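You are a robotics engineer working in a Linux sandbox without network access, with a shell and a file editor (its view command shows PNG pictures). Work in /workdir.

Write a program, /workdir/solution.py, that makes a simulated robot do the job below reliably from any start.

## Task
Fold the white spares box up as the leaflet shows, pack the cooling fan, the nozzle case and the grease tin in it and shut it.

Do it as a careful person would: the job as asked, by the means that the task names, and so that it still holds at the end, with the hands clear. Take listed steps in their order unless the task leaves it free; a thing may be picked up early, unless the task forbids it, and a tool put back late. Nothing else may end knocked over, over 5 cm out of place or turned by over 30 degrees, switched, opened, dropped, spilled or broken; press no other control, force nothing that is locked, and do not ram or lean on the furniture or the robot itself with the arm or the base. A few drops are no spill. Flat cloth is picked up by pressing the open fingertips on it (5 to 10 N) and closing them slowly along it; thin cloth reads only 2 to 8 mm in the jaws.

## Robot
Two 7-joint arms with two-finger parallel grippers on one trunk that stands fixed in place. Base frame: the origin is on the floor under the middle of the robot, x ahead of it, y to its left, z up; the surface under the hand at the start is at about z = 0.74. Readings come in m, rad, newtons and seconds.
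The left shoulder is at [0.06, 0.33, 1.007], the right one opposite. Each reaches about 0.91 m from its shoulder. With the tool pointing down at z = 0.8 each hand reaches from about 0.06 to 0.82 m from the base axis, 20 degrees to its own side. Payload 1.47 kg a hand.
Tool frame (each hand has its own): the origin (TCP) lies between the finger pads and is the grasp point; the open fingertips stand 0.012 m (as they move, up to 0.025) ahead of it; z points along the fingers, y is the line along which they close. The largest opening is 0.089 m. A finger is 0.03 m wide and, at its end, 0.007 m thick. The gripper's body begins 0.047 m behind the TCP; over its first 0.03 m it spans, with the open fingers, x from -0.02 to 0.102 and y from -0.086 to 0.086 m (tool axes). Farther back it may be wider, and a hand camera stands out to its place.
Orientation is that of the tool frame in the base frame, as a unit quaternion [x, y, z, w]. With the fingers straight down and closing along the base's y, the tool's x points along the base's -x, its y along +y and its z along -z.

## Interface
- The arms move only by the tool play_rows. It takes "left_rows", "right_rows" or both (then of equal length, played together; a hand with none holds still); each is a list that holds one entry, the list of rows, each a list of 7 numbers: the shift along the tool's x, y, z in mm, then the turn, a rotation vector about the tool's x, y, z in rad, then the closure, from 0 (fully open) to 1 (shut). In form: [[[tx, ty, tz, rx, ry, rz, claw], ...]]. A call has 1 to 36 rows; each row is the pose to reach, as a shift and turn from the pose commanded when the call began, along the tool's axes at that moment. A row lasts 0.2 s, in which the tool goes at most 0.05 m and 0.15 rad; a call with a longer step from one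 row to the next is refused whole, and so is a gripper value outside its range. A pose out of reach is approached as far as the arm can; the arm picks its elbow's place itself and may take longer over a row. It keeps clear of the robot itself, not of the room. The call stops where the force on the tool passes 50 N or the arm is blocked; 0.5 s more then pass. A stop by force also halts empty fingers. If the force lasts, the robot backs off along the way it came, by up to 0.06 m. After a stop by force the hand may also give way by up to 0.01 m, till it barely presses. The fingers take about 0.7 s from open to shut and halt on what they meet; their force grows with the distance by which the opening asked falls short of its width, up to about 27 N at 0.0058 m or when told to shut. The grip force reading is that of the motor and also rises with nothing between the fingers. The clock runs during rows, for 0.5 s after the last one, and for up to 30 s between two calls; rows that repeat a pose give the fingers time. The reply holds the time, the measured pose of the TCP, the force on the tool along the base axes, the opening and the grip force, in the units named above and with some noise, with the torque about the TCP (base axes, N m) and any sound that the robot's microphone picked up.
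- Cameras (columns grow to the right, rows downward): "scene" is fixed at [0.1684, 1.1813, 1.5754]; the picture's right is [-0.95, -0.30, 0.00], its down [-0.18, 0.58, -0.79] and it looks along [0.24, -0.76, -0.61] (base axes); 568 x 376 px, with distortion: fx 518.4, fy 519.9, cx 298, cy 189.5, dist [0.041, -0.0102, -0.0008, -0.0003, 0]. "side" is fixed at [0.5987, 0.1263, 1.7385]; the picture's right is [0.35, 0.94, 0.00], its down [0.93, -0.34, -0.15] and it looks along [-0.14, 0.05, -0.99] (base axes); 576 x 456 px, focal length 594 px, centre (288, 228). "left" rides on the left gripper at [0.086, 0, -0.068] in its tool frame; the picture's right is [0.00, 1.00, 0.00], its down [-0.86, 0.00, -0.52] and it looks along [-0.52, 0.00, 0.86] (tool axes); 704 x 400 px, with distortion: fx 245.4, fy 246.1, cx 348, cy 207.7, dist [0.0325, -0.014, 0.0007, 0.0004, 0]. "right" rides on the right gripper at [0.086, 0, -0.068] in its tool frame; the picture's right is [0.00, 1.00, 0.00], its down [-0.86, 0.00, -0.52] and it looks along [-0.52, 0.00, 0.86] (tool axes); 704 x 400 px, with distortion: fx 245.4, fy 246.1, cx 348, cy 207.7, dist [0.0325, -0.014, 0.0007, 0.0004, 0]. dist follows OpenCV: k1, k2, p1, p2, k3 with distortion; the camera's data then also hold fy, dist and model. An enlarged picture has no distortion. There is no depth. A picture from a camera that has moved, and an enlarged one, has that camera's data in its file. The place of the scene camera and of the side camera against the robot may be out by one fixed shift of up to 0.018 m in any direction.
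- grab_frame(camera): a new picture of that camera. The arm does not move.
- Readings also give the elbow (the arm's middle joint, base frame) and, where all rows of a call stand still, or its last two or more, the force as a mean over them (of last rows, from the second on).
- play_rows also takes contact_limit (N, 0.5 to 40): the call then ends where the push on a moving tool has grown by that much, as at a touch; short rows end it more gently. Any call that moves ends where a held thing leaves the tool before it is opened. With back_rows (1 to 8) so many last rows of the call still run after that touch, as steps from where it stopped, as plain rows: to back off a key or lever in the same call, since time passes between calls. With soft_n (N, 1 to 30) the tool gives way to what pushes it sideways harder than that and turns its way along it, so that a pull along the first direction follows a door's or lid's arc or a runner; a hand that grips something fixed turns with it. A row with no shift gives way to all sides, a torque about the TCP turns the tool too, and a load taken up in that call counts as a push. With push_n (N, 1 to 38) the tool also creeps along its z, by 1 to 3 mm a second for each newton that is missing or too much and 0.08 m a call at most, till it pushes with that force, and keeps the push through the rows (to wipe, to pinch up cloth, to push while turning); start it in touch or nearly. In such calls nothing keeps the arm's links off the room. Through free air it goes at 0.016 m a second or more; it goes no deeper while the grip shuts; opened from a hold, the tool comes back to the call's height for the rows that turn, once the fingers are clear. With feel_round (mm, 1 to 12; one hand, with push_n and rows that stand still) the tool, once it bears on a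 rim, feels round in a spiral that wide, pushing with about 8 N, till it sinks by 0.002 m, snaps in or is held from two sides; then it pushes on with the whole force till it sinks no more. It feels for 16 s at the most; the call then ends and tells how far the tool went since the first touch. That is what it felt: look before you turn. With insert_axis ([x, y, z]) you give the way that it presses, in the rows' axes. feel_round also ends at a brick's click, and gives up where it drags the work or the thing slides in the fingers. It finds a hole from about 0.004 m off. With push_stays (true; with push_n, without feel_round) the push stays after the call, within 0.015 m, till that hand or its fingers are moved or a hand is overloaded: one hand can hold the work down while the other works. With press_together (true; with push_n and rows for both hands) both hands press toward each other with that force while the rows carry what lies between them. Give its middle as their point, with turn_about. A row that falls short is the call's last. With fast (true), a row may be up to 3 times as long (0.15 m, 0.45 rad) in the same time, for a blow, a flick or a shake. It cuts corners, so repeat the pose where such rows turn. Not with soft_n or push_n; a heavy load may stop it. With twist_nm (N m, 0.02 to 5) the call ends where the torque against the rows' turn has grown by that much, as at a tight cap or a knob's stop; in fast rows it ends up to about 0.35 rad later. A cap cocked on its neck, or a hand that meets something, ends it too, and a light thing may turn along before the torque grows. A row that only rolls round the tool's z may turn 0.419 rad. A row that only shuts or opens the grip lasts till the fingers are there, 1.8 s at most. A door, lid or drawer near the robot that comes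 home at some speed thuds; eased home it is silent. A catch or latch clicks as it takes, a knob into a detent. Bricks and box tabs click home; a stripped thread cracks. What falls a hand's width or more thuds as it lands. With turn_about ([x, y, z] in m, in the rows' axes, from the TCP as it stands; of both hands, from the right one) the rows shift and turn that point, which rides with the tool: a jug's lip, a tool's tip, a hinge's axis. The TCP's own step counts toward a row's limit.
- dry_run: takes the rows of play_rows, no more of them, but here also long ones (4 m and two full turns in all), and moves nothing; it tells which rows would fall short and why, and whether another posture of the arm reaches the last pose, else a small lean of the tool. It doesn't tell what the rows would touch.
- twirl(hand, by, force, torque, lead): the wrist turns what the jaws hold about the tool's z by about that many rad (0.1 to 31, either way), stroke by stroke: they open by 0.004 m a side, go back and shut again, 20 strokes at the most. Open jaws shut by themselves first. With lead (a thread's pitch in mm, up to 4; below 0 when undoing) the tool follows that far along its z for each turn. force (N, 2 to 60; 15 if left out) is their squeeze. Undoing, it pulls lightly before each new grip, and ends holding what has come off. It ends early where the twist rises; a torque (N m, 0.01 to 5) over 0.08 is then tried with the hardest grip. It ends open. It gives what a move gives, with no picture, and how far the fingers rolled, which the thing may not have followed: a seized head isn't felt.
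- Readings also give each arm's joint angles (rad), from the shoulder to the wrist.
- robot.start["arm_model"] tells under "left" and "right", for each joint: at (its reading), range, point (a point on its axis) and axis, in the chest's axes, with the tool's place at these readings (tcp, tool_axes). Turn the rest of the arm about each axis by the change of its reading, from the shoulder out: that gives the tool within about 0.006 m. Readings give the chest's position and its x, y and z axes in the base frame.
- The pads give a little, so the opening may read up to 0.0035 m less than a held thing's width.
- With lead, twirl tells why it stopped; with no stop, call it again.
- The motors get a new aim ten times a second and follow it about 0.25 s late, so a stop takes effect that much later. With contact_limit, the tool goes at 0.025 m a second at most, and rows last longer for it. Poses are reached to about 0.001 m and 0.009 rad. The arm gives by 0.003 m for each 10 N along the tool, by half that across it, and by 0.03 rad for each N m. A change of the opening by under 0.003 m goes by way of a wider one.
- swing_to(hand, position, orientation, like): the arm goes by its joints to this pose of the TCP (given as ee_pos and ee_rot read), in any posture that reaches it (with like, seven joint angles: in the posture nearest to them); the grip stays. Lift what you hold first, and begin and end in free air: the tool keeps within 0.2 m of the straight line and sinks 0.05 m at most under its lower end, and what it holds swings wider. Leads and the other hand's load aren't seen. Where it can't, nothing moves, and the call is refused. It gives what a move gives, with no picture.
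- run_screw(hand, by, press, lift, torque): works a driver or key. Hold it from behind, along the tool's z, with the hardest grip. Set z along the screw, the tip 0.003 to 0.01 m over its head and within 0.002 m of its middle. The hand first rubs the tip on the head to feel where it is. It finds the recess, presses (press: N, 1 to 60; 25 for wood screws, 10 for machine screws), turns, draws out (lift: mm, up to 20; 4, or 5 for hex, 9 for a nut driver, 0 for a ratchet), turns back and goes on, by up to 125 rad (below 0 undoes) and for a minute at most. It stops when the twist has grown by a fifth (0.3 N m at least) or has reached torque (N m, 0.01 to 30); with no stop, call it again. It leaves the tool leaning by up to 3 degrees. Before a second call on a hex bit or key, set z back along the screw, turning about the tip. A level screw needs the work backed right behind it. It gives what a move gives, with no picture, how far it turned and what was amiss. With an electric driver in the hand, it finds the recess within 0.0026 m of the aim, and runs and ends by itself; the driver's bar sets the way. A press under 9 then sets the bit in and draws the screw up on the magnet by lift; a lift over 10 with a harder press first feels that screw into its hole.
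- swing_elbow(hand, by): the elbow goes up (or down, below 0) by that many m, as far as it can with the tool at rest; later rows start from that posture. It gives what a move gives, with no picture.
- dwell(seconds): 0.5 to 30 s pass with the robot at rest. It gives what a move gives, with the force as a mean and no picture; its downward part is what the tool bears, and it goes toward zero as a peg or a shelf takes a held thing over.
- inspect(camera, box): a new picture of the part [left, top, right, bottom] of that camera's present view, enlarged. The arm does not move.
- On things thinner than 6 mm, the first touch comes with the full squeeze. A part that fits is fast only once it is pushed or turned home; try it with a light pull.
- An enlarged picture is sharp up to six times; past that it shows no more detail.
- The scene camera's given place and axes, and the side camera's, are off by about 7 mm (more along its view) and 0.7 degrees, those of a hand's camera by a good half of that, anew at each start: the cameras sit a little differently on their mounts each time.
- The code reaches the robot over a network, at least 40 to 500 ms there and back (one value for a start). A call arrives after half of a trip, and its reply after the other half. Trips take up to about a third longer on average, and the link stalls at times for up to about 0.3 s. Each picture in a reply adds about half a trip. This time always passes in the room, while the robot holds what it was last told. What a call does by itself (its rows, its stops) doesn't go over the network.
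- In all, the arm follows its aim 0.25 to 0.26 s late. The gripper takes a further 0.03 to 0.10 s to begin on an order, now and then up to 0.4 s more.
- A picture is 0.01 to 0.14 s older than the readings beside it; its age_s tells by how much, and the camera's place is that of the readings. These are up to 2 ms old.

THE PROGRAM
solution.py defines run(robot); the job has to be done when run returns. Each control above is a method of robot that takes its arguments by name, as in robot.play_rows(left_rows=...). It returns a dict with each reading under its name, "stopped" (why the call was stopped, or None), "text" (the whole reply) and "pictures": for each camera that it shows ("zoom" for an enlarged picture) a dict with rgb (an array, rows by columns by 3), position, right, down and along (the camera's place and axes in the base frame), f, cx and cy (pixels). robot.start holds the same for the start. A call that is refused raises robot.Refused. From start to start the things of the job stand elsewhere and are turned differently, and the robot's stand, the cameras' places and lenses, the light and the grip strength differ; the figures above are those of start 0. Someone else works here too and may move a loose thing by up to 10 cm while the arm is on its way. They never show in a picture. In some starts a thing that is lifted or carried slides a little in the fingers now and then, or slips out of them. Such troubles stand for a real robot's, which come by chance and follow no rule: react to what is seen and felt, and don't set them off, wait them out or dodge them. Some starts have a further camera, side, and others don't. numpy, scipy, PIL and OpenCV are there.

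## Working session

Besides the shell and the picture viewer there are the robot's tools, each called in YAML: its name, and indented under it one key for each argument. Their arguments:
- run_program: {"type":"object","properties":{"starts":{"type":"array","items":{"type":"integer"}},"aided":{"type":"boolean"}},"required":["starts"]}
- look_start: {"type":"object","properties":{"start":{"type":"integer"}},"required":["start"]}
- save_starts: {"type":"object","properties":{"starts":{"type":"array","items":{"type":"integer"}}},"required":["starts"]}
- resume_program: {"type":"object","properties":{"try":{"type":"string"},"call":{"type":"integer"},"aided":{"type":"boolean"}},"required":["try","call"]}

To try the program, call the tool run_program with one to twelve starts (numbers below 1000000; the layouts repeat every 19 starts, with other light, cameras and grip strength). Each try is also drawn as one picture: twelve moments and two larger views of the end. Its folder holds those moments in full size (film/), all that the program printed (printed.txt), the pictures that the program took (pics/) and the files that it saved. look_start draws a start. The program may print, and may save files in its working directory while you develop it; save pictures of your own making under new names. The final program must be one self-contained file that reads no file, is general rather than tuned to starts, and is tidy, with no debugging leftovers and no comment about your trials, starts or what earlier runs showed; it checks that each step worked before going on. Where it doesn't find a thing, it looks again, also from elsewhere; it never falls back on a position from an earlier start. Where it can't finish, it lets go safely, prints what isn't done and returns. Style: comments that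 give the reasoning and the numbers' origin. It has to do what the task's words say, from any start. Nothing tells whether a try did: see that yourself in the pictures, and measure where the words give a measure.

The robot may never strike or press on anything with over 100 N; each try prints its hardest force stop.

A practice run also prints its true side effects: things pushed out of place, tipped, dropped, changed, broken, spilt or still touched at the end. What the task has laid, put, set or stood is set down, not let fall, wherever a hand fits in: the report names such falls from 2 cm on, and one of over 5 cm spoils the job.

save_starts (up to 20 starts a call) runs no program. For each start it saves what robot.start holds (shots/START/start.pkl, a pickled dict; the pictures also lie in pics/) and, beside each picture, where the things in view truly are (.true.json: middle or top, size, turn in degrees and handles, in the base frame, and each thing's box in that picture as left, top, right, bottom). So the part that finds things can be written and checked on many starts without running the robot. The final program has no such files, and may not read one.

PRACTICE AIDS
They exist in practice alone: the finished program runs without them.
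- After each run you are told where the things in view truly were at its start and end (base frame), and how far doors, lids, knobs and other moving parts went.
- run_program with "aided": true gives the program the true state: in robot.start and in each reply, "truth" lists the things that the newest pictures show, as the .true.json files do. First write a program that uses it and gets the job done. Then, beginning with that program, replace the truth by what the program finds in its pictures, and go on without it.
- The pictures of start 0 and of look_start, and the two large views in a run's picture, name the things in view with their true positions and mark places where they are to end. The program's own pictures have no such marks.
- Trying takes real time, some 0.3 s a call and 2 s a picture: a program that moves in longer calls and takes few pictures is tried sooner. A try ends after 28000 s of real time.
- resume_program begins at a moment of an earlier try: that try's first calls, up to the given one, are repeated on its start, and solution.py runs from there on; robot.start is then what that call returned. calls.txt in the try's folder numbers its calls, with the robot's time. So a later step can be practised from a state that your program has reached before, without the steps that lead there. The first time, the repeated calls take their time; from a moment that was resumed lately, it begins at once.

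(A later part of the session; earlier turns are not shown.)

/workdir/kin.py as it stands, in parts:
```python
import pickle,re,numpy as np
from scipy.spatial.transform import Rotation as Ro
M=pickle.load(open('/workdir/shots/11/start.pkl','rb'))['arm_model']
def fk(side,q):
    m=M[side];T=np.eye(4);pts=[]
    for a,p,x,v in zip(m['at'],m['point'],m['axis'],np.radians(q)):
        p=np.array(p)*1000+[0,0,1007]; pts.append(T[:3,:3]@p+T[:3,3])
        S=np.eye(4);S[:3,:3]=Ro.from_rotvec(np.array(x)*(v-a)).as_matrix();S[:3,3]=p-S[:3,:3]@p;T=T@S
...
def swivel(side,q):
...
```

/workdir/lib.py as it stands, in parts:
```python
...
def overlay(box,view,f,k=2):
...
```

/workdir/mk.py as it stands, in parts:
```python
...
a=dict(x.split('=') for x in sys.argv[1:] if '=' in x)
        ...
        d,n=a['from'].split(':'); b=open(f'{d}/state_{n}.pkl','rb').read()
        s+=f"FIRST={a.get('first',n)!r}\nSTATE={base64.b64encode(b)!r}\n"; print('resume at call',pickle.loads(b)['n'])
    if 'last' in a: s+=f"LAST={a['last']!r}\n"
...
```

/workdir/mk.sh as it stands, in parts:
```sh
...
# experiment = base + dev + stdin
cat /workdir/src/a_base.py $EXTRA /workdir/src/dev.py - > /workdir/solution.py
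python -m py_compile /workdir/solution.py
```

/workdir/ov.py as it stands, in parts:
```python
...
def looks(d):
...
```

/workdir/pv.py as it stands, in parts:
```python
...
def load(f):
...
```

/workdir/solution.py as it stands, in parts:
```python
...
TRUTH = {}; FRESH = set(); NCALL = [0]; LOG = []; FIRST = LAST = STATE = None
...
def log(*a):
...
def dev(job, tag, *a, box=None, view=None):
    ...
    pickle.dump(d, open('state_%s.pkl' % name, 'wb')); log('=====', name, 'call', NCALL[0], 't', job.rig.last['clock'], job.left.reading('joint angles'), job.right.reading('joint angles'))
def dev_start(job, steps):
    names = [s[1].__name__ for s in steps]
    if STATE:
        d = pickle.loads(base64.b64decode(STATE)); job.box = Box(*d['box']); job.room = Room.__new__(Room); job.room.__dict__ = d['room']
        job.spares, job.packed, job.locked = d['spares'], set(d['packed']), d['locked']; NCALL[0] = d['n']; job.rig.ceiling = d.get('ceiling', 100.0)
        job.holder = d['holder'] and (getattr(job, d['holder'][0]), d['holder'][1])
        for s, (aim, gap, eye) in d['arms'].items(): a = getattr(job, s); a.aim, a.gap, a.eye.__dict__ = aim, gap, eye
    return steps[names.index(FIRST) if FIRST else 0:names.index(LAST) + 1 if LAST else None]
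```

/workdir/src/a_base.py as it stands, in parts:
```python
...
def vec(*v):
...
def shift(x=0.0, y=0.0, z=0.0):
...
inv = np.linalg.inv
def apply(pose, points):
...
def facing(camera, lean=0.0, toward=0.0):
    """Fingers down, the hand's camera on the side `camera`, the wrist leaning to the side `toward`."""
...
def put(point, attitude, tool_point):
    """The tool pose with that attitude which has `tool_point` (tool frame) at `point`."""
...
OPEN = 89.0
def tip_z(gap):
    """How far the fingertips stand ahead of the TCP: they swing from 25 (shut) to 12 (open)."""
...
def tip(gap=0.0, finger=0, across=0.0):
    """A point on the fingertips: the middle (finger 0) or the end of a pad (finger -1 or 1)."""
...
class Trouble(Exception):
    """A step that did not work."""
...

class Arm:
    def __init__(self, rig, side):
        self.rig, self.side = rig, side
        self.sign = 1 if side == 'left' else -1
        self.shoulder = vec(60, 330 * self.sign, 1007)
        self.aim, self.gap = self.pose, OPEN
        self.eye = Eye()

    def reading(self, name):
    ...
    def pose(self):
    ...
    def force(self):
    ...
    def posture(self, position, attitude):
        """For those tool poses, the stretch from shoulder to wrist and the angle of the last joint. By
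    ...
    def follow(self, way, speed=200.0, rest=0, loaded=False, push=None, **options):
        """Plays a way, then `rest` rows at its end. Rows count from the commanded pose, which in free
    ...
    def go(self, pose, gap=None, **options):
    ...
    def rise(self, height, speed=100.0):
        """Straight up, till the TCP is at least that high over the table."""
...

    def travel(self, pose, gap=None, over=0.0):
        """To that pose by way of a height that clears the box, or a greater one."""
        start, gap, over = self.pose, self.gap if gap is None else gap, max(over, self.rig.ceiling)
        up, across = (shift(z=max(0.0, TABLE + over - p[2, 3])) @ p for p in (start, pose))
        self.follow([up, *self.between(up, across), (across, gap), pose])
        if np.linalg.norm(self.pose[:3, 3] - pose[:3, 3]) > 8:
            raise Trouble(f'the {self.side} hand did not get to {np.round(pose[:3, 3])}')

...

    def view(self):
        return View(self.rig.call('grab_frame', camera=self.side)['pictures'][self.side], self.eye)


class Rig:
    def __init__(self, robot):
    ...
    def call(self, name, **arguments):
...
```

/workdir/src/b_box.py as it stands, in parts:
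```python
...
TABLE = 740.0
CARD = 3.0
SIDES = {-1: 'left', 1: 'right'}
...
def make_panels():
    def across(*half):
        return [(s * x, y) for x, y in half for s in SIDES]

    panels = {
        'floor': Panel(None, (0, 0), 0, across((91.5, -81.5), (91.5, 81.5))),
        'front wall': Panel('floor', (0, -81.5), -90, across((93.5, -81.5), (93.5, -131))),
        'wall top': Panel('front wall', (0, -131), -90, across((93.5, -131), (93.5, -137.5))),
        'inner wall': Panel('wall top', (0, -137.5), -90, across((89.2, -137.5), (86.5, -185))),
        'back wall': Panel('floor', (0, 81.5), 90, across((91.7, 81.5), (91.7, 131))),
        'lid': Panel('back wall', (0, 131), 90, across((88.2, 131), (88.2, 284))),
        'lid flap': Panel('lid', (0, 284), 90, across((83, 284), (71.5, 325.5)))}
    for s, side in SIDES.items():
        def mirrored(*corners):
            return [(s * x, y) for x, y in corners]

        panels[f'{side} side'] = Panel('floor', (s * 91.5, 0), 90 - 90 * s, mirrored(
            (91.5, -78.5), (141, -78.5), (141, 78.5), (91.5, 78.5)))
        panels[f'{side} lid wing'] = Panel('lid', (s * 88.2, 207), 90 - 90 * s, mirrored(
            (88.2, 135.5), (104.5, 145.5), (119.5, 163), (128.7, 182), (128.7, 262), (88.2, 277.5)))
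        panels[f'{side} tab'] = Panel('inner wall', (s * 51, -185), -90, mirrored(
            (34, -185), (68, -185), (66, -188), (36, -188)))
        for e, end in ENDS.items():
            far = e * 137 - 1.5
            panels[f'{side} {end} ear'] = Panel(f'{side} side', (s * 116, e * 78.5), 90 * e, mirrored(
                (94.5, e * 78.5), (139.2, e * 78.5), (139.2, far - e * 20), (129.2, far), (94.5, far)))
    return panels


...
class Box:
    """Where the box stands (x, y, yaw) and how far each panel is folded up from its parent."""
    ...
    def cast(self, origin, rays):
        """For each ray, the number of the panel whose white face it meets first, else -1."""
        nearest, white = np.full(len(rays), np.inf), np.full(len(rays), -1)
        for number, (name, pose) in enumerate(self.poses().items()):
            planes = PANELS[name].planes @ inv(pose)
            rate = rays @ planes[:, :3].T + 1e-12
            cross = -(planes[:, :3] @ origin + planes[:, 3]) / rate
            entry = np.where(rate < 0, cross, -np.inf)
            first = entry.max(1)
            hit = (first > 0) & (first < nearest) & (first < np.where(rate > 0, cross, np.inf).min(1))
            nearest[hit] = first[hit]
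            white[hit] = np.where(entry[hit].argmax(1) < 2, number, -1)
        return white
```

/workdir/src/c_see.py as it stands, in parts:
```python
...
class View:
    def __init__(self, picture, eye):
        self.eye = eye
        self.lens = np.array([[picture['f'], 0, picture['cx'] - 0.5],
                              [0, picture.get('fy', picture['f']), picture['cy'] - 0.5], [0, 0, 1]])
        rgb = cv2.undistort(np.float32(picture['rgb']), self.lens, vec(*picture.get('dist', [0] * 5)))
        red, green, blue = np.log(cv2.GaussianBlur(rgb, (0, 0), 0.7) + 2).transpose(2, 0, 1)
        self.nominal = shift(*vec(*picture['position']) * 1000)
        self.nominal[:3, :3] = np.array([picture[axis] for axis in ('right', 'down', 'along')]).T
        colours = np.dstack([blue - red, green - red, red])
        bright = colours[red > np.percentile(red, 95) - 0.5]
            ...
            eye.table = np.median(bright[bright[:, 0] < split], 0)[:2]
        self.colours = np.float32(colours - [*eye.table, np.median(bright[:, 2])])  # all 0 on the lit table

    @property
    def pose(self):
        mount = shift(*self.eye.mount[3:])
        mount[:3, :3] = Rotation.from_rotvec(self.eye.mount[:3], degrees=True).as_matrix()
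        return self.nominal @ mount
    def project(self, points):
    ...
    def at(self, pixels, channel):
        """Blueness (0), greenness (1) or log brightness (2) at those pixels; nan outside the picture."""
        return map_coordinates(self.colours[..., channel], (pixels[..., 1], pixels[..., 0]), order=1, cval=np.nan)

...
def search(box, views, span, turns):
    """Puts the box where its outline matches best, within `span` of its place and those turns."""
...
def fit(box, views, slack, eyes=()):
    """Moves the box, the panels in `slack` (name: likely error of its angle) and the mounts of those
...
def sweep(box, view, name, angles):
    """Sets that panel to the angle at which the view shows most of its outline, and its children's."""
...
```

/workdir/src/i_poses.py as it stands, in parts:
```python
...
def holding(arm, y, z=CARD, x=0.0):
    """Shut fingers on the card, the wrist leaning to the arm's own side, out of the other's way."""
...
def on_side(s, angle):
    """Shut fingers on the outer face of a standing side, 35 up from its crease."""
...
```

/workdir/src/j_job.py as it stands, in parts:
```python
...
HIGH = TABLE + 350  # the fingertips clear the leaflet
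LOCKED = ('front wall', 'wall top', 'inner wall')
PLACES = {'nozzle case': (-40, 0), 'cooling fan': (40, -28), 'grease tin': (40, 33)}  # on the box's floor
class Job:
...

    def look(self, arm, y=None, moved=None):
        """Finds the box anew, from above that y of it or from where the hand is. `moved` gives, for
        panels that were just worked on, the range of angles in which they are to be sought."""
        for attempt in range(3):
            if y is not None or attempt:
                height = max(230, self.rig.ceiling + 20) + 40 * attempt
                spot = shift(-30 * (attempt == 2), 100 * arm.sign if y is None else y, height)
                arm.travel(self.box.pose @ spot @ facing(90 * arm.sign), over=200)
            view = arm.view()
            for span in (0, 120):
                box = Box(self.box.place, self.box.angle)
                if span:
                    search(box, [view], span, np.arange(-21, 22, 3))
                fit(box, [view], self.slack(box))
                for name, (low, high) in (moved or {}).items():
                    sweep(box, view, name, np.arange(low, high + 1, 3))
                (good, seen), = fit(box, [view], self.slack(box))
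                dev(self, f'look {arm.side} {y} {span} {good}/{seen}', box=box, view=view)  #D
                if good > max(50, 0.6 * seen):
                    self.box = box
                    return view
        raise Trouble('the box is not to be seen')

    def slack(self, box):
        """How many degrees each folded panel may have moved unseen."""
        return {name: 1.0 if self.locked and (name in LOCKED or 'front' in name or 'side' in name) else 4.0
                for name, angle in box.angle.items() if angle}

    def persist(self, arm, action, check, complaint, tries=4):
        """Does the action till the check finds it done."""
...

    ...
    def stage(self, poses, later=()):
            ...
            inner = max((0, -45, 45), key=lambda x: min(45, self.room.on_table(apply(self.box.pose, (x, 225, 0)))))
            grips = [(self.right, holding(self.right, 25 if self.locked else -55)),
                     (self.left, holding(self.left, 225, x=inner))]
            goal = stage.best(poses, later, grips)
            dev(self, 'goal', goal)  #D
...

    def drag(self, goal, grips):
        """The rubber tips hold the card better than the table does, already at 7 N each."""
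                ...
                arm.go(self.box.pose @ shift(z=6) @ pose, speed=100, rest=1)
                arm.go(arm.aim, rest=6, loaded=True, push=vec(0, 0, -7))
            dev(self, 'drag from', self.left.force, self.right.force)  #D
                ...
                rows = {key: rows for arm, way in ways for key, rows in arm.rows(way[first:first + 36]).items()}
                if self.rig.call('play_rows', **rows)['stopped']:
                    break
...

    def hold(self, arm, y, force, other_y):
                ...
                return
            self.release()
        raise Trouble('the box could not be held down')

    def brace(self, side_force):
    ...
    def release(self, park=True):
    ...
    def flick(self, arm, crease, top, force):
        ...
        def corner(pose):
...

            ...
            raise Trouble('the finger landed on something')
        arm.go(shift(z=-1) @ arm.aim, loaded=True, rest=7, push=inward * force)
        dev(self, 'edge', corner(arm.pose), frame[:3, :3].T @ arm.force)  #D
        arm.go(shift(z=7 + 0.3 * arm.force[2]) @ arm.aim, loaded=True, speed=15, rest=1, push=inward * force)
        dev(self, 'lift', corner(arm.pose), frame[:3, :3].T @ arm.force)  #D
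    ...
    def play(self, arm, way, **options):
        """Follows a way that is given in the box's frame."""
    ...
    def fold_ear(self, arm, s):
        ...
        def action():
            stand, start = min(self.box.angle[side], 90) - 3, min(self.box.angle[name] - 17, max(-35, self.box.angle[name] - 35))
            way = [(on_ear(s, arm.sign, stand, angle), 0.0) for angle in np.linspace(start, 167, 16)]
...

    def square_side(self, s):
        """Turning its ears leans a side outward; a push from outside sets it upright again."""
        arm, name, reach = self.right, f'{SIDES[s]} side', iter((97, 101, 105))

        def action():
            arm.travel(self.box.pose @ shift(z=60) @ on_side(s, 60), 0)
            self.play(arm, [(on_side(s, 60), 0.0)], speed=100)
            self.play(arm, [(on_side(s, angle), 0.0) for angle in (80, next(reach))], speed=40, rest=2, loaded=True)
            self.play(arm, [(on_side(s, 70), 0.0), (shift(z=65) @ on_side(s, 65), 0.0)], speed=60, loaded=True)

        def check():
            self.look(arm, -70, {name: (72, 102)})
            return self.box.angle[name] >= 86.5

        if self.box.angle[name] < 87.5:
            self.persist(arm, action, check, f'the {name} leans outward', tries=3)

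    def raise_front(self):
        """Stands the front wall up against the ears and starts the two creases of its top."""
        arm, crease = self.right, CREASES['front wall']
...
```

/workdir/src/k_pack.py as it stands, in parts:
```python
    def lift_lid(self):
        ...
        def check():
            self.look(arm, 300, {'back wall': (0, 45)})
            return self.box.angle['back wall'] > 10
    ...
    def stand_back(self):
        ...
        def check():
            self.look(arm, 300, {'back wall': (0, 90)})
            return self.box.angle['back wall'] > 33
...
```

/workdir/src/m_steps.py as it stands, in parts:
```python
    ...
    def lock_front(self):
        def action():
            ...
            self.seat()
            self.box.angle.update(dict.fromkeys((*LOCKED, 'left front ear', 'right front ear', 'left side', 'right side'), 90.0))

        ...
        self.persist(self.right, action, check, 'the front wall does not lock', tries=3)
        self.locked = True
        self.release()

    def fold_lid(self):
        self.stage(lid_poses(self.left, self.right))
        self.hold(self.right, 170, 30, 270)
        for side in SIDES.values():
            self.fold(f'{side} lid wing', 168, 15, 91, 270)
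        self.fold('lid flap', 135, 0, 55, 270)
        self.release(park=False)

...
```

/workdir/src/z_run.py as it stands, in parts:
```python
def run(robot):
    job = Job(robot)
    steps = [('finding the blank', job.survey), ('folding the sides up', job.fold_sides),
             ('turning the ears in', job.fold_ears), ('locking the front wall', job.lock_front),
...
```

View /workdir/v/a.png

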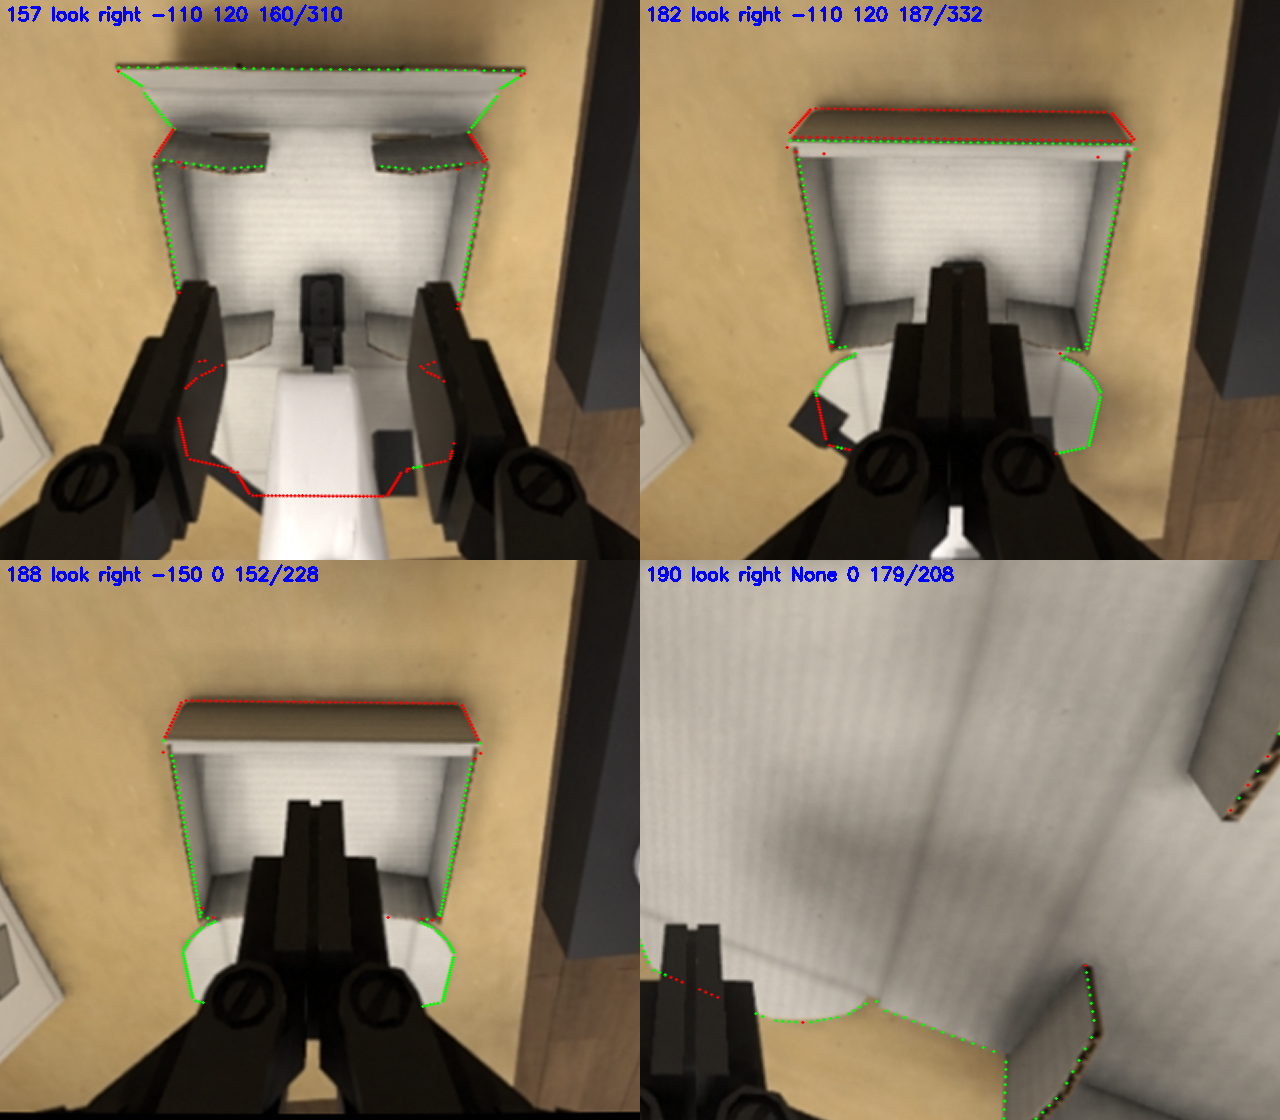

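```bash
cd /workdir; cat > ed.py <<'E'
def sub(f,a,b,n=1):
    f='/workdir/src/'+f; s=open(f).read(); assert s.count(a)>=1,(f,a); open(f,'w').write(s.replace(a,b) if n==0 else s.replace(a,b,n))
def between(f,a,b,new):
    "replace from the start of a up to (not including) b"
    f='/workdir/src/'+f; s=open(f).read(); i=s.index(a); j=s.index(b,i+1); open(f,'w').write(s[:i]+new+s[j:])
E
python - <<'E'
from ed import *
sub('b_box.py','''        """For each ray, the number of the panel whose white face it meets first, else -1."""
''','''        """For each ray, the number of the panel whose white face it meets first, else -1. An outer
        face that stands over the table is lit by it and looks brown as well."""
''')
sub('b_box.py','''            white[hit] = np.where(entry[hit].argmax(1) < 2, number, -1)''','''            faces = 2 if pose[2, 2] < -0.6 or 'ear' in name or 'inner' in name else 1
            white[hit] = np.where(entry[hit].argmax(1) < faces, number, -1)''')
sub('c_see.py','def __init__(self, picture, eye):','def __init__(self, picture, eye, fingers=()):')
sub('c_see.py','''  # all 0 on the lit table
''','''  # all 0 on the lit table
        hidden = np.zeros(red.shape, np.uint8)
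        for corners in fingers:
            cv2.fillConvexPoly(hidden, cv2.convexHull(np.int32(self.project(corners))), 1)
        self.colours[cv2.dilate(hidden, np.ones((5, 5))) > 0] = np.nan
''')
sub('c_see.py','nan outside the picture."""','nan where unseen."""')
sub('a_base.py','''        return View(self.rig.call('grab_frame', camera=self.side)['pictures'][self.side], self.eye)''',
'''        picture = self.rig.call('grab_frame', camera=self.side)['pictures'][self.side]
        return View(picture, self.eye, [apply(self.pose, finger_hull(self.width, finger)) for finger in (-1, 1)])''')
sub('a_base.py','''class Arm:''','''def finger_hull(gap, finger):
    """Corners that enclose one finger as the hand's camera sees it, in the tool frame."""
    return np.array([(x, finger * y, z) for x in (-15, 15) for y, z in (
        (gap / 2, tip_z(gap)), (gap / 2 + 10, tip_z(gap)), (gap / 2, -15), (0.4 * gap + 24, -40), (0.1 * gap, -40))])


class Arm:''')
between('a_base.py','    def travel(self','    def view(self','''    def travel(self, pose, gap=None, over=0.0, check=True):
        """To that pose by way of a height that clears the box, or a greater one."""
        start, gap, over = self.pose, self.gap if gap is None else gap, max(over, self.rig.ceiling)
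        up, across = (shift(z=max(0.0, TABLE + over - p[2, 3])) @ p for p in (start, pose))
        self.follow([up, *self.between(up, across), (across, gap), pose])
        if check and np.linalg.norm(self.pose[:3, 3] - pose[:3, 3]) > 8:
            raise Trouble(f'the {self.side} hand did not get to {np.round(pose[:3, 3])}')

    def joints_for(self, pose, inward):
        """Joint angles for that pose, with the elbow swung inward from the top by that angle."""
        model, chest = self.model, vec(0, 0, self.shoulder[2])
        tool = shift(*vec(*model['tcp']) * 1000 + chest)
        tool[:3, :3] = np.transpose(model['tool_axes'])

        def misses(angles):
            moved, points = np.eye(4), []
            for angle, at, point, axis in zip(angles, model['at'], np.array(model['point']) * 1000 + chest, model['axis']):
                points.append(apply(moved, point))
                spin = np.eye(4)
                spin[:3, :3] = Rotation.from_rotvec(vec(*axis) * (angle - at)).as_matrix()
                moved = moved @ shift(*point) @ spin @ shift(*-point)
            error, upper, whole = inv(pose) @ moved @ tool, points[3] - points[0], points[5] - points[0]
            side = np.cross(whole, (0, 0, self.sign))
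            swing = np.arctan2(upper @ side, upper @ np.cross(side, whole) * self.sign / np.linalg.norm(whole))
            return np.r_[error[:3, 3] / 200, Rotation.from_matrix(error[:3, :3]).as_rotvec(), swing - np.radians(inward)]

        out = pose[:3, 3] - self.shoulder
        bearing, roll = -self.sign * np.degrees(np.arctan2(out[1], out[0])), -self.sign * self.posture(pose[:3, 3], pose)[1]
        guess = vec(bearing, 20, 0, 120, 0, 60, roll) + inward * vec(2, 0.3, -2, 0, 1, 0, -1)
        return least_squares(misses, np.radians(guess), xtol=1e-4).x

    def swing(self, pose, inward=0.0):
        """By the joints to a pose high over the table, into the posture with that swing of the elbow."""
        like = self.joints_for(pose, inward)
        if np.abs(like - self.reading('joint angles')).max() > 0.3 or np.linalg.norm((pose - self.pose)[:3, 3]) > 8:
            self.rig.call('swing_to', hand=self.side, position=[float(v) for v in pose[:3, 3] / 1000], like=list(like),
                          orientation=[float(v) for v in Rotation.from_matrix(pose[:3, :3]).as_quat()])
            self.aim = self.pose

    def perch(self, pose, over=0.0):
        """To a high pose, and there into the working posture. With the elbow straight up the forearm
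        would be nearly in line with a hand that is down at the table, and would have to spin half
        round for a slight tilt of the fingers; 35 degrees inward keeps the wrist well bent."""
        self.travel(pose, over=over, check=False)
        try:
            self.swing(pose, 35)
        except Trouble as why:
            print(f'The {self.side} elbow stays where it is, as {why}.')

''')
sub('a_base.py','''        self.aim, self.gap = self.pose, OPEN
''','''        self.model = rig.last['arm_model'][side]
        self.aim, self.gap = self.pose, OPEN
''')
between('j_job.py','    def look(self','    def slack(','''    def look(self, arm, y=None, moved=None):
        """Finds the box anew, from above that y of it or from where the hand is. `moved` gives, for
        panels that were just worked on, the range of angles in which they are to be sought."""
        for attempt in range(3):
            if y is not None or attempt:
                height = max(230, self.rig.ceiling + 20) + 40 * attempt
                spot = shift(-30 * (attempt == 2), 100 * arm.sign if y is None else y, height)
                arm.perch(self.box.pose @ spot @ facing(90 * arm.sign), over=200)
            view, fits = arm.view(), []
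            for span in (0, 120):  # first where it was; then, in case it has been moved, all around
                box = Box(self.box.place, self.box.angle)
                if span:
                    search(box, [view], span, np.arange(-21, 22, 3))
                fit(box, [view], self.slack(box))
                for name, (low, high) in (moved or {}).items():
                    sweep(box, view, name, np.arange(low, high + 1, 3))
                (good, seen), = fit(box, [view], self.slack(box))
                dev(self, f'look {arm.side} {y} {span} {good}/{seen}', box=box, view=view)  #D
                fits.append((good, seen, box))
                if good > 0.7 * seen:
                    break
            good, seen, box = max(fits, key=lambda found: found[0])
            if good > max(50, 0.5 * seen):  # the other hand may hide a good part of the outline
                self.box = box
                return view
        raise Trouble('the box is not to be seen')

''')
between('j_job.py',"        arm.go(shift(z=-1) @ arm.aim, loaded=True, rest=7","        arm.go(shift(z=7 + 0.3",'''        for _ in range(4):  # the arm gives 0.3 mm per N; a tip that bears hard sticks short of the edge
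            arm.go(shift(z=0.3 * (arm.force[2] - 3) - 0.6) @ arm.aim, loaded=True, rest=7, push=inward * force)
            dev(self, 'edge', corner(arm.pose), frame[:3, :3].T @ arm.force)  #D
            if arm.force[2] < 7 and corner(arm.pose)[0] > -crease.width - 4 or corner(arm.pose)[0] > 5 - crease.width:
                break
''')
sub('j_job.py',"stand, start = min(self.box.angle[side], 90) - 3, min(self.box.angle[name] - 17, max(-35, self.box.angle[name] - 35))",
 "stand, start = min(self.box.angle[side], 90) - 3, self.box.angle[name] - 35 if self.box.angle[name] > 20 else -52")
between('j_job.py','    def square_side(','    def raise_front','''    def square_side(self, s):
        """Turning its ears leans a side outward; a push from outside sets it upright again."""
        arm, name = self.right, f'{SIDES[s]} side'

        def action():
            arm.travel(self.box.pose @ shift(z=60) @ on_side(s, 60), 0)
            self.play(arm, [(on_side(s, 60), 0.0)], speed=100)
            self.play(arm, [(on_side(s, angle), 0.0) for angle in (80, 96)], speed=40, rest=2, loaded=True)
            dev(self, 'square', self.box.pose[:3, :3].T @ arm.force)  #D
            self.play(arm, [(on_side(s, 70), 0.0), (shift(z=65) @ on_side(s, 65), 0.0)], speed=60, loaded=True)

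        def check():
            self.look(arm, -70, {name: (72, 102)})
            return self.box.angle[name] >= 83

        if self.box.angle[name] < 87:
            self.persist(arm, action, check, f'the {name} leans outward', tries=3)

''')
sub('k_pack.py',"self.look(arm, 300, {'back wall': (0, 90)})","self.look(arm, 150, {'back wall': (0, 90)})")
sub('k_pack.py',"self.look(arm, 300, {'back wall': (0, 45)})","self.look(arm, 250, {'back wall': (0, 45)})")
sub('z_run.py',"    job = Job(robot)\n","    dev_prepare(robot)  #D\n    job = Job(robot)\n")
sub('dev.txt',"def dev_start(","def dev_prepare(robot):\n    if STATE: robot.start['arm_model'] = MODEL\ndef dev_start(")
s=open('mk.py').read()
s=s.replace('''s+=f"FIRST=''','''s+=f"MODEL={pickle.load(open('/workdir/shots/11/start.pkl','rb'))['arm_model']!r}\\nFIRST=''');open('mk.py','w').write(s)
s=open('lib.py').read()
s+='''
import pickle
class R0: last={'arm_model':pickle.load(open('/workdir/shots/11/start.pkl','rb'))['arm_model'],'left_ee_pos':[0,0,0],'left_ee_rot':[0,1,0,0],'right_ee_pos':[0,0,0],'right_ee_rot':[0,1,0,0]}
L,Rr=Arm(R0,'left'),Arm(R0,'right')
def toolpose(v): 
    c=shift(86,0,-68); c[:3,:3]=np.array([[0,1,0],[-0.857,0,-0.515],[-0.515,0,0.857]]).T; return v.nominal@inv(c)
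'''
open('lib.py','w').write(s)
E
cat > t11.py <<'E'
exec(open('lib.py').read()); import kin
for arm,ps in((L,[shift(440,160,970)@facing(90),shift(480,500,970)@facing(80),shift(330,200,1090)@facing(180)]),(Rr,[shift(440,-80,970)@facing(-90),shift(370,150,970)@facing(-105),shift(330,-50,1090)@facing(180)])):
  for p in ps:
    for w in(0,35):
        t=time.time();q=np.degrees(arm.joints_for(p,w));print(arm.side,w,q.round(),round(kin.swivel(arm.side,q)),round(time.time()-t,2))
from ov import looks
ims=[]
for n,tag,box,f,e,T in looks('runs/047_start13'):
    if n in(157,188,54,145) and ' 0 ' in tag:
        v=View(load(f),e);gap={157:45,54:89}.get(n,0);v=View(load(f),e,[apply(toolpose(v),finger_hull(gap,s)) for s in(-1,1)])
        print(n,fit(box,[v],{k:4 for k,a in box.angle.items() if a}),box.place)
        im=overlay(box,v,f,1);im[np.isnan(v.colours[...,0]),2]+=90;ims.append(im)
cv2.imwrite('v/a.png',np.vstack([np.hstack(ims[:2]),np.hstack((ims[2:]+ims)[:2])]))
E
python t11.py; grep -n "^5[0-9] .*look" runs/047_start13/log.txt | cut -c1-80
```

```text
left 0 [ 24. -10.  -0. 127.  -0.  63. 114.] 0 0.05
left 35 [ 126.   32. -113.  126.   31.   71.   88.] -35 0.05
left 0 [-22.  -3.  -0. 120.  -0.  63.  58.] 0 0.03
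left 35 [  67.   31. -101.  118.   32.   71.   33.] -35 0.04
left 0 [  26.  -34.   -0.  128.   -0.   87. -154.] 0 0.06
left 35 [ 160.   42. -151.  127.   19.   91. -176.] -35 0.07
right 0 [ 33.  -3.   0. 120.   0.  63. 123.] 0 0.06
right 35 [ 122.   31. -100.  118.   32.   71.   98.] 35 0.05
right 0 [ 57.  20.  -0.  91.   0.  69. 162.] 0 0.05
right 35 [106.  36. -66.  89.  33.  77. 142.] 35 0.05
right 0 [  46.  -17.    0.  114.    0.   83. -134.] 0 0.06
right 35 [ 159.   31. -130.  113.   24.   89. -156.] 35 0.08
145 [(238, 291)] [371.7 237.7  -8.7]
157 [(146, 204)] [371.2 237.   -8.6]
188 [(136, 154)] [369.9 232.4  -8.8]
20:55 t149 look left 130 0 312/334 [372.6 242.   -8.4] err [-0.4 -1.  -0.4] 
```

View /workdir/v/a.png

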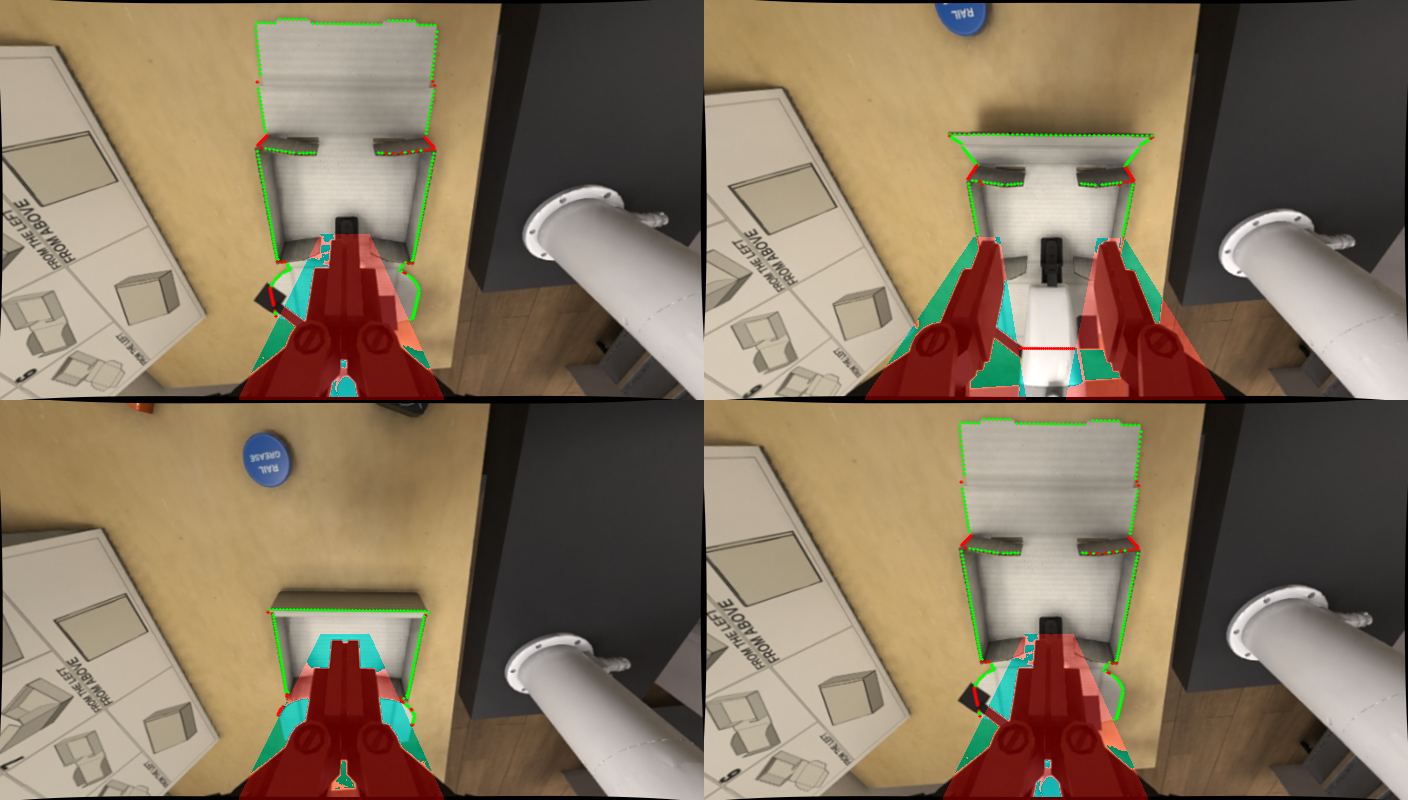

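```bash
cd /workdir; python - <<'E'
from ed import *
sub('a_base.py','(gap / 2 + 10, tip_z(gap)), (gap / 2, -15), (0.4 * gap + 24, -40), (0.1 * gap, -40))])','(gap / 2 + 7, tip_z(gap)), (gap / 2, -15), (0.42 * gap + 17, -35), (0.3 * gap, -35))])')
sub('b_box.py',"across((93.5, -131), (93.5, -137.5))),","across((93.5, -129.5), (93.5, -139))),  # with both bends")
between('j_job.py','    def slack(','    def persist(','''    def slack(self, box):
        """How many degrees each folded panel may have moved unseen."""
        return {name: 4.0 for name, angle in box.angle.items() if angle and not (self.locked and name in LOCKED)}

''')
sub('j_job.py',"LOCKED = ('front wall', 'wall top', 'inner wall')","LOCKED = ('front wall', 'wall top', 'inner wall', 'left front ear', 'right front ear', 'left side', 'right side')")
between('m_steps.py',"            self.box.angle.update(dict.fromkeys((*LOCKED","        self.release()\n\n    def fold_lid",'''            self.locked = True
            self.box.angle.update(dict.fromkeys(LOCKED, 90.0))

        def check():
            self.look(self.right, -110, None if self.locked else {'front wall': (30, 99), 'wall top': (0, 99)})
            return self.locked

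        self.raise_front()
        self.persist(self.right, action, check, 'the front wall does not lock', tries=3)
''')
sub('j_job.py','''            grips = [(self.right, holding(self.right, 25 if self.locked else -55)),
                     (self.left, holding(self.left, 225, x=inner))]
''','''            grips = [(arm, put((*point, CARD), facing(0), tip()))
                     for arm, point in ((self.right, (0, 10 if self.locked else -55)), (self.left, (inner, 225)))]
''')
sub('j_job.py',"push=vec(0, 0, -7))","push=vec(0, 0, -DF))")
sub('j_job.py',"if self.rig.call('play_rows', **rows)['stopped']:","if self.rig.call('play_rows', **rows, **DO)['stopped']:")
E
cat > x_drag.txt <<'E'
def run(robot):
    global DF, DO
    dev_prepare(robot); job = Job(robot); dev_start(job, [('', job.fold_sides)])
    grips = [(arm, put((*point, CARD), facing(0), tip())) for arm, point in ((job.right, (0, -55)), (job.left, (0, 225)))]
    job.look(job.right, -150)
    for DF, DO, goal in ((7, {}, (400, 110, 0)), (15, {}, (380, 130, -15)), (12, dict(push_n=12), (420, 110, 0)), (22, {}, (390, 130, -15))):
        log('variant', DF, DO, goal)
        try: job.drag(vec(*goal), grips)
        except Trouble as why:
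            log(why); job.left.rise(100); job.right.rise(100)
        job.look(job.right, -150)
E
python mk.py from=runs/047_start7:fold_sides extra=x_drag.txt
```

```text
resume at call 17
1595 lines
```

resume_program:
  try: "047_start7"
  call: 17
  aided: true

```text
start 7: the program ran to its end; ended at 171 s after 57 calls; force stops 0; side effects: none; picture: runs/048_start7/film.png
truly, at the start (base frame, m): white spares box middle [0.358, 0.106, 0.741], turned -19.0 degrees; cooling fan middle [0.328, -0.163, 0.75], turned -169.0 degrees; white spares box inside top [0.359, 0.108, 0.743], turned -19.0 degrees; nozzle case middle [0.463, -0.193, 0.75], turned -66.0 degrees; grease tin middle [0.553, -0.102, 0.75], turned 126.0 degrees; white spares box right side middle [0.468, 0.067, 0.741], turned to 0.0 degrees (shut 90.0, open 0.0); white spares box back wall middle [0.394, 0.206, 0.741], turned to -0.0 degrees (shut 90.0, open 0.0); white spares box front wall middle [0.323, 0.006, 0.741], turned to -0.0 degrees (shut 90.0, open 0.0); white spares box left side middle [0.249, 0.145, 0.741], turned to 0.0 degrees (shut 90.0, open 0.0); white spares box wall top middle [0.314, -0.02, 0.741], turned to -0.0 degrees (shut 90.0, open 0.0); white spares box right back ear middle [0.503, 0.167, 0.741], turned to 0.0 degrees (shut 90.0, open 0.0); white spares box right front ear middle [0.432, -0.034, 0.741], turned to -0.0 degrees (shut 90.0, open 0.0); white spares box inner wall middle [0.304, -0.046, 0.741], turned to 0.0 degrees (shut 90.0, open 0.0); white spares box left back ear middle [0.284, 0.245, 0.741], turned to 0.0 degrees (shut 90.0, open 0.0); white spares box left front ear middle [0.213, 0.044, 0.741], turned to -0.0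 degrees (shut 90.0, open 0.0); white spares box lid middle [0.427, 0.302, 0.741], turned to 0.0 degrees (shut 90.0, open 0.0)
truly, at the end (base frame, m): white spares box middle [0.398, 0.127, 0.742], turned -13.0 degrees; cooling fan middle [0.328, -0.163, 0.75], turned -169.0 degrees; white spares box inside top [0.398, 0.128, 0.743], turned -13.0 degrees; nozzle case middle [0.463, -0.193, 0.75], turned -66.0 degrees; grease tin middle [0.553, -0.102, 0.75], turned 126.0 degrees; white spares box inner wall middle [0.363, -0.031, 0.742], turned to -0.0 degrees (shut 90.0, open 0.0); white spares box wall top middle [0.369, -0.004, 0.742], turned to -0.0 degrees (shut 90.0, open 0.0); white spares box front wall middle [0.375, 0.023, 0.742], turned to 0.1 degrees (shut 90.0, open 0.0); white spares box left front ear middle [0.261, 0.047, 0.742], turned to 0.0 degrees (shut 90.0, open 0.0); white spares box right front ear middle [0.488, -0.003, 0.742], turned to 0.0 degrees (shut 90.0, open 0.0); white spares box left side middle [0.285, 0.152, 0.742], turned to 0.1 degrees (shut 90.0, open 0.0); white spares box right side middle [0.511, 0.102, 0.742], turned to 0.1 degrees (shut 90.0, open 0.0); white spares box back wall middle [0.421, 0.23, 0.742], turned to -0.0 degrees (shut 90.0, open 0.0); white spares box left back ear middle [0.308, 0.255, 0.742], turned to 0.0 degrees (shut 90.0, open 0.0); white spares box right back ear middle [0.534, 0.205, 0.742], turned to 0.0 degrees (shut 90.0, open 0.0); white spares box left lid wing middle [0.34, 0.355, 0.742], turned to 0.4 degrees (shut 90.0, open 0.0)
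truly, parts that move: white spares box right side turns from 90 (shut) to 0 (open) degrees: 0 at the start, 0 to 0.1 on the way, 0.1 at the end; white spares box back wall turns from 90 (shut) to 0 (open) degrees: -0 at the start, -0 to -0 on the way, -0 at the end; white spares box front wall turns from 90 (shut) to 0 (open) degrees: -0 at the start, -0 to 0.1 on the way, 0.1 at the end; white spares box left side turns from 90 (shut) to 0 (open) degrees: 0 at the start, 0 to 0.1 on the way, 0.1 at the end; white spares box wall top turns from 90 (shut) to 0 (open) degrees: -0 at the start, -0 to -0 on the way, -0 at the end; white spares box right back ear turns from 90 (shut) to 0 (open) degrees: 0 at the start, 0 to 0 on the way, 0 at the end; white spares box right front ear turns from 90 (shut) to 0 (open) degrees: -0 at the start, -0 to -0 on the way, 0 at the end; white spares box inner wall turns from 90 (shut) to 0 (open) degrees: 0 at the start, 0 to 0 on the way, -0 at the end
```

```bash
cd /workdir; d=$(ls -d runs/048*); cut -c1-150 $d/log.txt; python kin.py $d right 0 200 20
```

```text
20 t49 look right -150 0 383/385 [358.9 105.6 -19.6] err [ 0.9 -0.4 -0.6] 
variant 7 {} (400, 110, 0)
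23 t56 look left None 0 187/249 [358.2 105.3 -19.5] err [ 0.2 -0.7 -0.5] 
27 t66 drag from [-2.5 -0.2  5. ] [-0.9 -1.1  5.3] 
28 t69 drag to [2.9 0.3 5.7] [-4.6 -1.   9.4] 
34 t81 look right -150 0 298/304 [374.2 109.7 -11.8] err [ 1.2 -1.3  0.2] 
variant 15 {} (380, 130, -15)
37 t88 look left None 0 218/254 [373.1 110.  -11.9] err [ 0.1 -1.   0.1] 
41 t98 drag from [-4.4  0.7 13.4] [-3.6 -1.6 15. ] 
42 t99 drag to [-3.6 -3.5 12.1] [-2.  -8.1 14.9] 
47 t110 look right -150 0 302/305 [383.3 125.6 -14.1] err [ 0.3 -0.4 -0.1] 
variant 12 {'push_n': 12} (420, 110, 0)
50 t117 look left None 0 227/251 [382.6 125.5 -14.1] err [-0.4 -0.5 -0.1] 
54 t127 drag from [-5.4  0.6 12.6] [-3.7 -1.  10.8] 
55 t129 drag to [ 4.4  3.4 10.4] [-5.1  0.1 12. ] 
60 t140 look right -150 0 293/299 [395.2 115.5  -8.7] err [ 1.2 -0.5  0.3] 
variant 22 {} (390, 130, -15)
63 t147 look left None 0 223/249 [393.8 115.   -8.8] err [-0.2 -1.   0.2] 
67 t156 drag from [-8.1  0.7 22.6] [-3.3 -4.9 19.4] 
68 t158 drag to [-9.8 -1.5 21.3] [ 3.2 -5.  16.5] 
74 t171 look right -150 0 300/303 [398.9 126.  -12.6] err [ 0.9 -1.   0.4] 
18 306 -34 969 | 9 -21 37 133 14 64 148 | sw 15
19 309 -36 970 | 157 38 -119 131 34 74 130 | sw 40
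21 340 53 857 | 113 19 -62 124 22 48 57 | sw 17
28 399 56 767 | 88 34 -41 116 34 42 26 | sw 22
32 398 -39 970 | 109 -11 -64 121 -12 64 140 | sw -11
33 400 -39 970 | 131 33 -103 119 34 72 104 | sw 37
35 364 56 859 | 111 26 -64 120 30 52 42 | sw 24
46 340 -15 970 | 145 37 -110 124 36 74 124 | sw 41
48 371 71 857 | 106 27 -59 116 29 53 46 | sw 23
55 420 59 767 | 88 38 -44 113 38 45 21 | sw 25
59 421 -40 970 | 127 22 -97 117 24 68 111 | sw 25
61 385 60 857 | 100 24 -53 116 25 52 41 | sw 19
72 352 -16 971 | 112 -17 -60 125 -16 65 165 | sw -17
73 352 -15 970 | 143 35 -108 123 34 73 125 | sw 39
```

```bash
cd /workdir; cat > x_drag.txt <<'E'
def run(robot):
    dev_prepare(robot); job = Job(robot); dev_start(job, [('', job.fold_sides)])
    R = job.right; job.look(R, -150); d = 1
    for name, gap, att, F, speed in (('shut fast', 0, facing(0), 8, 200), ('shut slow', 0, facing(0), 8, 10), ('open', 60, facing(0), 8, 30), ('open tilt', 60, facing(0, 15, 0), 8, 30), ('shut tilt', 0, facing(0, 15, 0), 8, 30), ('light', 0, facing(0), 3, 30), ('open full', 89, facing(0), 8, 30), ('gap 20', 20, facing(0), 8, 30)):
        p = lambda z: job.box.pose @ put((0, 50, z), att, tip(gap, 0, 15 if 'tilt' in name else 0))
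        R.go(p(60), gap); R.go(p(8), speed=100, rest=1); R.go(R.aim, rest=6, loaded=True, push=vec(0, 0, -F))
        a = np.array(TRUTH['']['centre'][:2]) * 1000; f0 = R.force; q = R.pose[:3, 3]
        R.go(shift(40 * d) @ R.aim, loaded=True, speed=speed); f = R.force; q = R.pose[:3, 3] - q
        R.rise(60); job.box.place[0] += 25 * d; R.go(job.box.pose @ shift(0, -50, 200) @ facing(0)); job.look(R)
        log('variant', name, 'hand', q, 'box', np.array(TRUTH['']['centre'][:2]) * 1000 - a, f0, f); d = -d
E
python mk.py from=runs/047_start7:fold_sides extra=x_drag.txt
```

```text
resume at call 17
1594 lines
```

resume_program:
  try: "047_start7"
  call: 17
  aided: true

```text
start 7: the program crashed; ended at 60 s after 7 calls; force stops 1, the hardest at 50 N; side effects: none; picture: runs/049_start7/film.png
truly, at the start (base frame, m): white spares box middle [0.358, 0.106, 0.741], turned -19.0 degrees; cooling fan middle [0.328, -0.163, 0.75], turned -169.0 degrees; white spares box inside top [0.359, 0.108, 0.743], turned -19.0 degrees; nozzle case middle [0.463, -0.193, 0.75], turned -66.0 degrees; grease tin middle [0.553, -0.102, 0.75], turned 126.0 degrees; white spares box right side middle [0.468, 0.067, 0.741], turned to 0.0 degrees (shut 90.0, open 0.0); white spares box back wall middle [0.394, 0.206, 0.741], turned to -0.0 degrees (shut 90.0, open 0.0); white spares box front wall middle [0.323, 0.006, 0.741], turned to -0.0 degrees (shut 90.0, open 0.0); white spares box left side middle [0.249, 0.145, 0.741], turned to 0.0 degrees (shut 90.0, open 0.0); white spares box wall top middle [0.314, -0.02, 0.741], turned to -0.0 degrees (shut 90.0, open 0.0); white spares box right back ear middle [0.503, 0.167, 0.741], turned to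 0.0 degrees (shut 90.0, open 0.0); white spares box right front ear middle [0.432, -0.034, 0.741], turned to -0.0 degrees (shut 90.0, open 0.0); white spares box inner wall middle [0.304, -0.046, 0.741], turned to 0.0 degrees (shut 90.0, open 0.0); white spares box left back ear middle [0.284, 0.245, 0.741], turned to 0.0 degrees (shut 90.0, open 0.0); white spares box left front ear middle [0.213, 0.044, 0.741], turned to -0.0 degrees (shut 90.0, open 0.0); white spares box lid middle [0.427, 0.302, 0.741], turned to 0.0 degrees (shut 90.0, open 0.0)
truly, at the end (base frame, m): white spares box middle [0.37, 0.108, 0.741], turned -19.0 degrees; cooling fan middle [0.328, -0.163, 0.75], turned -169.0 degrees; white spares box inside top [0.37, 0.11, 0.743], turned -19.0 degrees; nozzle case middle [0.463, -0.193, 0.75], turned -66.0 degrees; grease tin middle [0.553, -0.102, 0.75], turned 126.0 degrees; white spares box back wall middle [0.405, 0.208, 0.741], turned to 0.0 degrees (shut 90.0, open 0.0); white spares box right back ear middle [0.514, 0.17, 0.742], turned to 0.2 degrees (shut 90.0, open 0.0); white spares box right side middle [0.479, 0.07, 0.742], turned to 0.2 degrees (shut 90.0, open 0.0); white spares box left back ear middle [0.295, 0.246, 0.742], turned to 0.6 degrees (shut 90.0, open 0.0); white spares box left side middle [0.26, 0.146, 0.742], turned to 0.3 degrees (shut 90.0, open 0.0); white spares box lid middle [0.438, 0.304, 0.741], turned to -0.0 degrees (shut 90.0, open 0.0); white spares box front wall middle [0.335, 0.008, 0.742], turned to 0.2 degrees (shut 90.0, open 0.0); white spares box right lid wing middle [0.539, 0.272, 0.742], turned to 0.0 degrees (shut 90.0, open 0.0); white spares box wall top middle [0.325, -0.019, 0.742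], turned to -0.0 degrees (shut 90.0, open 0.0); white spares box left lid wing middle [0.339, 0.342, 0.742], turned to 0.0 degrees (shut 90.0, open 0.0); white spares box right front ear middle [0.444, -0.032, 0.742], turned to 0.4 degrees (shut 90.0, open 0.0)
truly, parts that move: white spares box right side turns from 90 (shut) to 0 (open) degrees: 0 at the start, 0 to 0.2 on the way, 0.2 at the end; white spares box back wall turns from 90 (shut) to 0 (open) degrees: -0 at the start, -0 to -0 on the way, 0 at the end; white spares box front wall turns from 90 (shut) to 0 (open) degrees: -0 at the start, -0 to 0.2 on the way, 0.2 at the end; white spares box left side turns from 90 (shut) to 0 (open) degrees: 0 at the start, 0 to 0.3 on the way, 0.3 at the end; white spares box wall top turns from 90 (shut) to 0 (open) degrees: -0 at the start, -0 to -0 on the way, -0 at the end; white spares box right back ear turns from 90 (shut) to 0 (open) degrees: 0 at the start, 0 to 0.2 on the way, 0.2 at the end; white spares box right front ear turns from 90 (shut) to 0 (open) degrees: -0 at the start, -0 to 0.4 on the way, 0.4 at the end; white spares box inner wall turns from 90 (shut) to 0 (open) degrees: 0 at the start, 0 to 0 on the way, 0 at the end
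Traceback (most recent call last):
  File "solution.py", line 1592, in run
    R.go(shift(40 * d) @ R.aim, loaded=True, speed=speed); f = R.force; q = R.pose[:3, 3] - q
    ~~~~^^^^^^^^^^^^^^^^^^^^^^^^^^^^^^^^^^^^^^^^^^^^^^^^^
  File "solution.py", line 184, in go
    return self.follow([(pose, self.gap if gap is None else gap)], **options)
           ~~~~~~~~~~~^^^^^^^^^^^^^^^^^^^^^^^^^^^^^^^^^^^^^^^^^^^^^^^^^^^^^^^
  File "solution.py", line 180, in follow
    raise Trouble(f'the {self.side} hand was {stopped}')
<run_path>.Trouble: the right hand was stopped in row 1 (right hand): the force on the tool passed its limit at 50 N (the readings are from after the stop); the commanded pose is now the measured one
```

```bash
cd /workdir; d=$(ls -d runs/049*); grep variant $d/log.txt
```

```text
(no output)
```

```bash
cd /workdir; sed -i "s/('shut fast', 0, facing(0), 8, 200), //" x_drag.txt; python mk.py from=runs/047_start7:fold_sides extra=x_drag.txt
```

```text
resume at call 17
1594 lines
```

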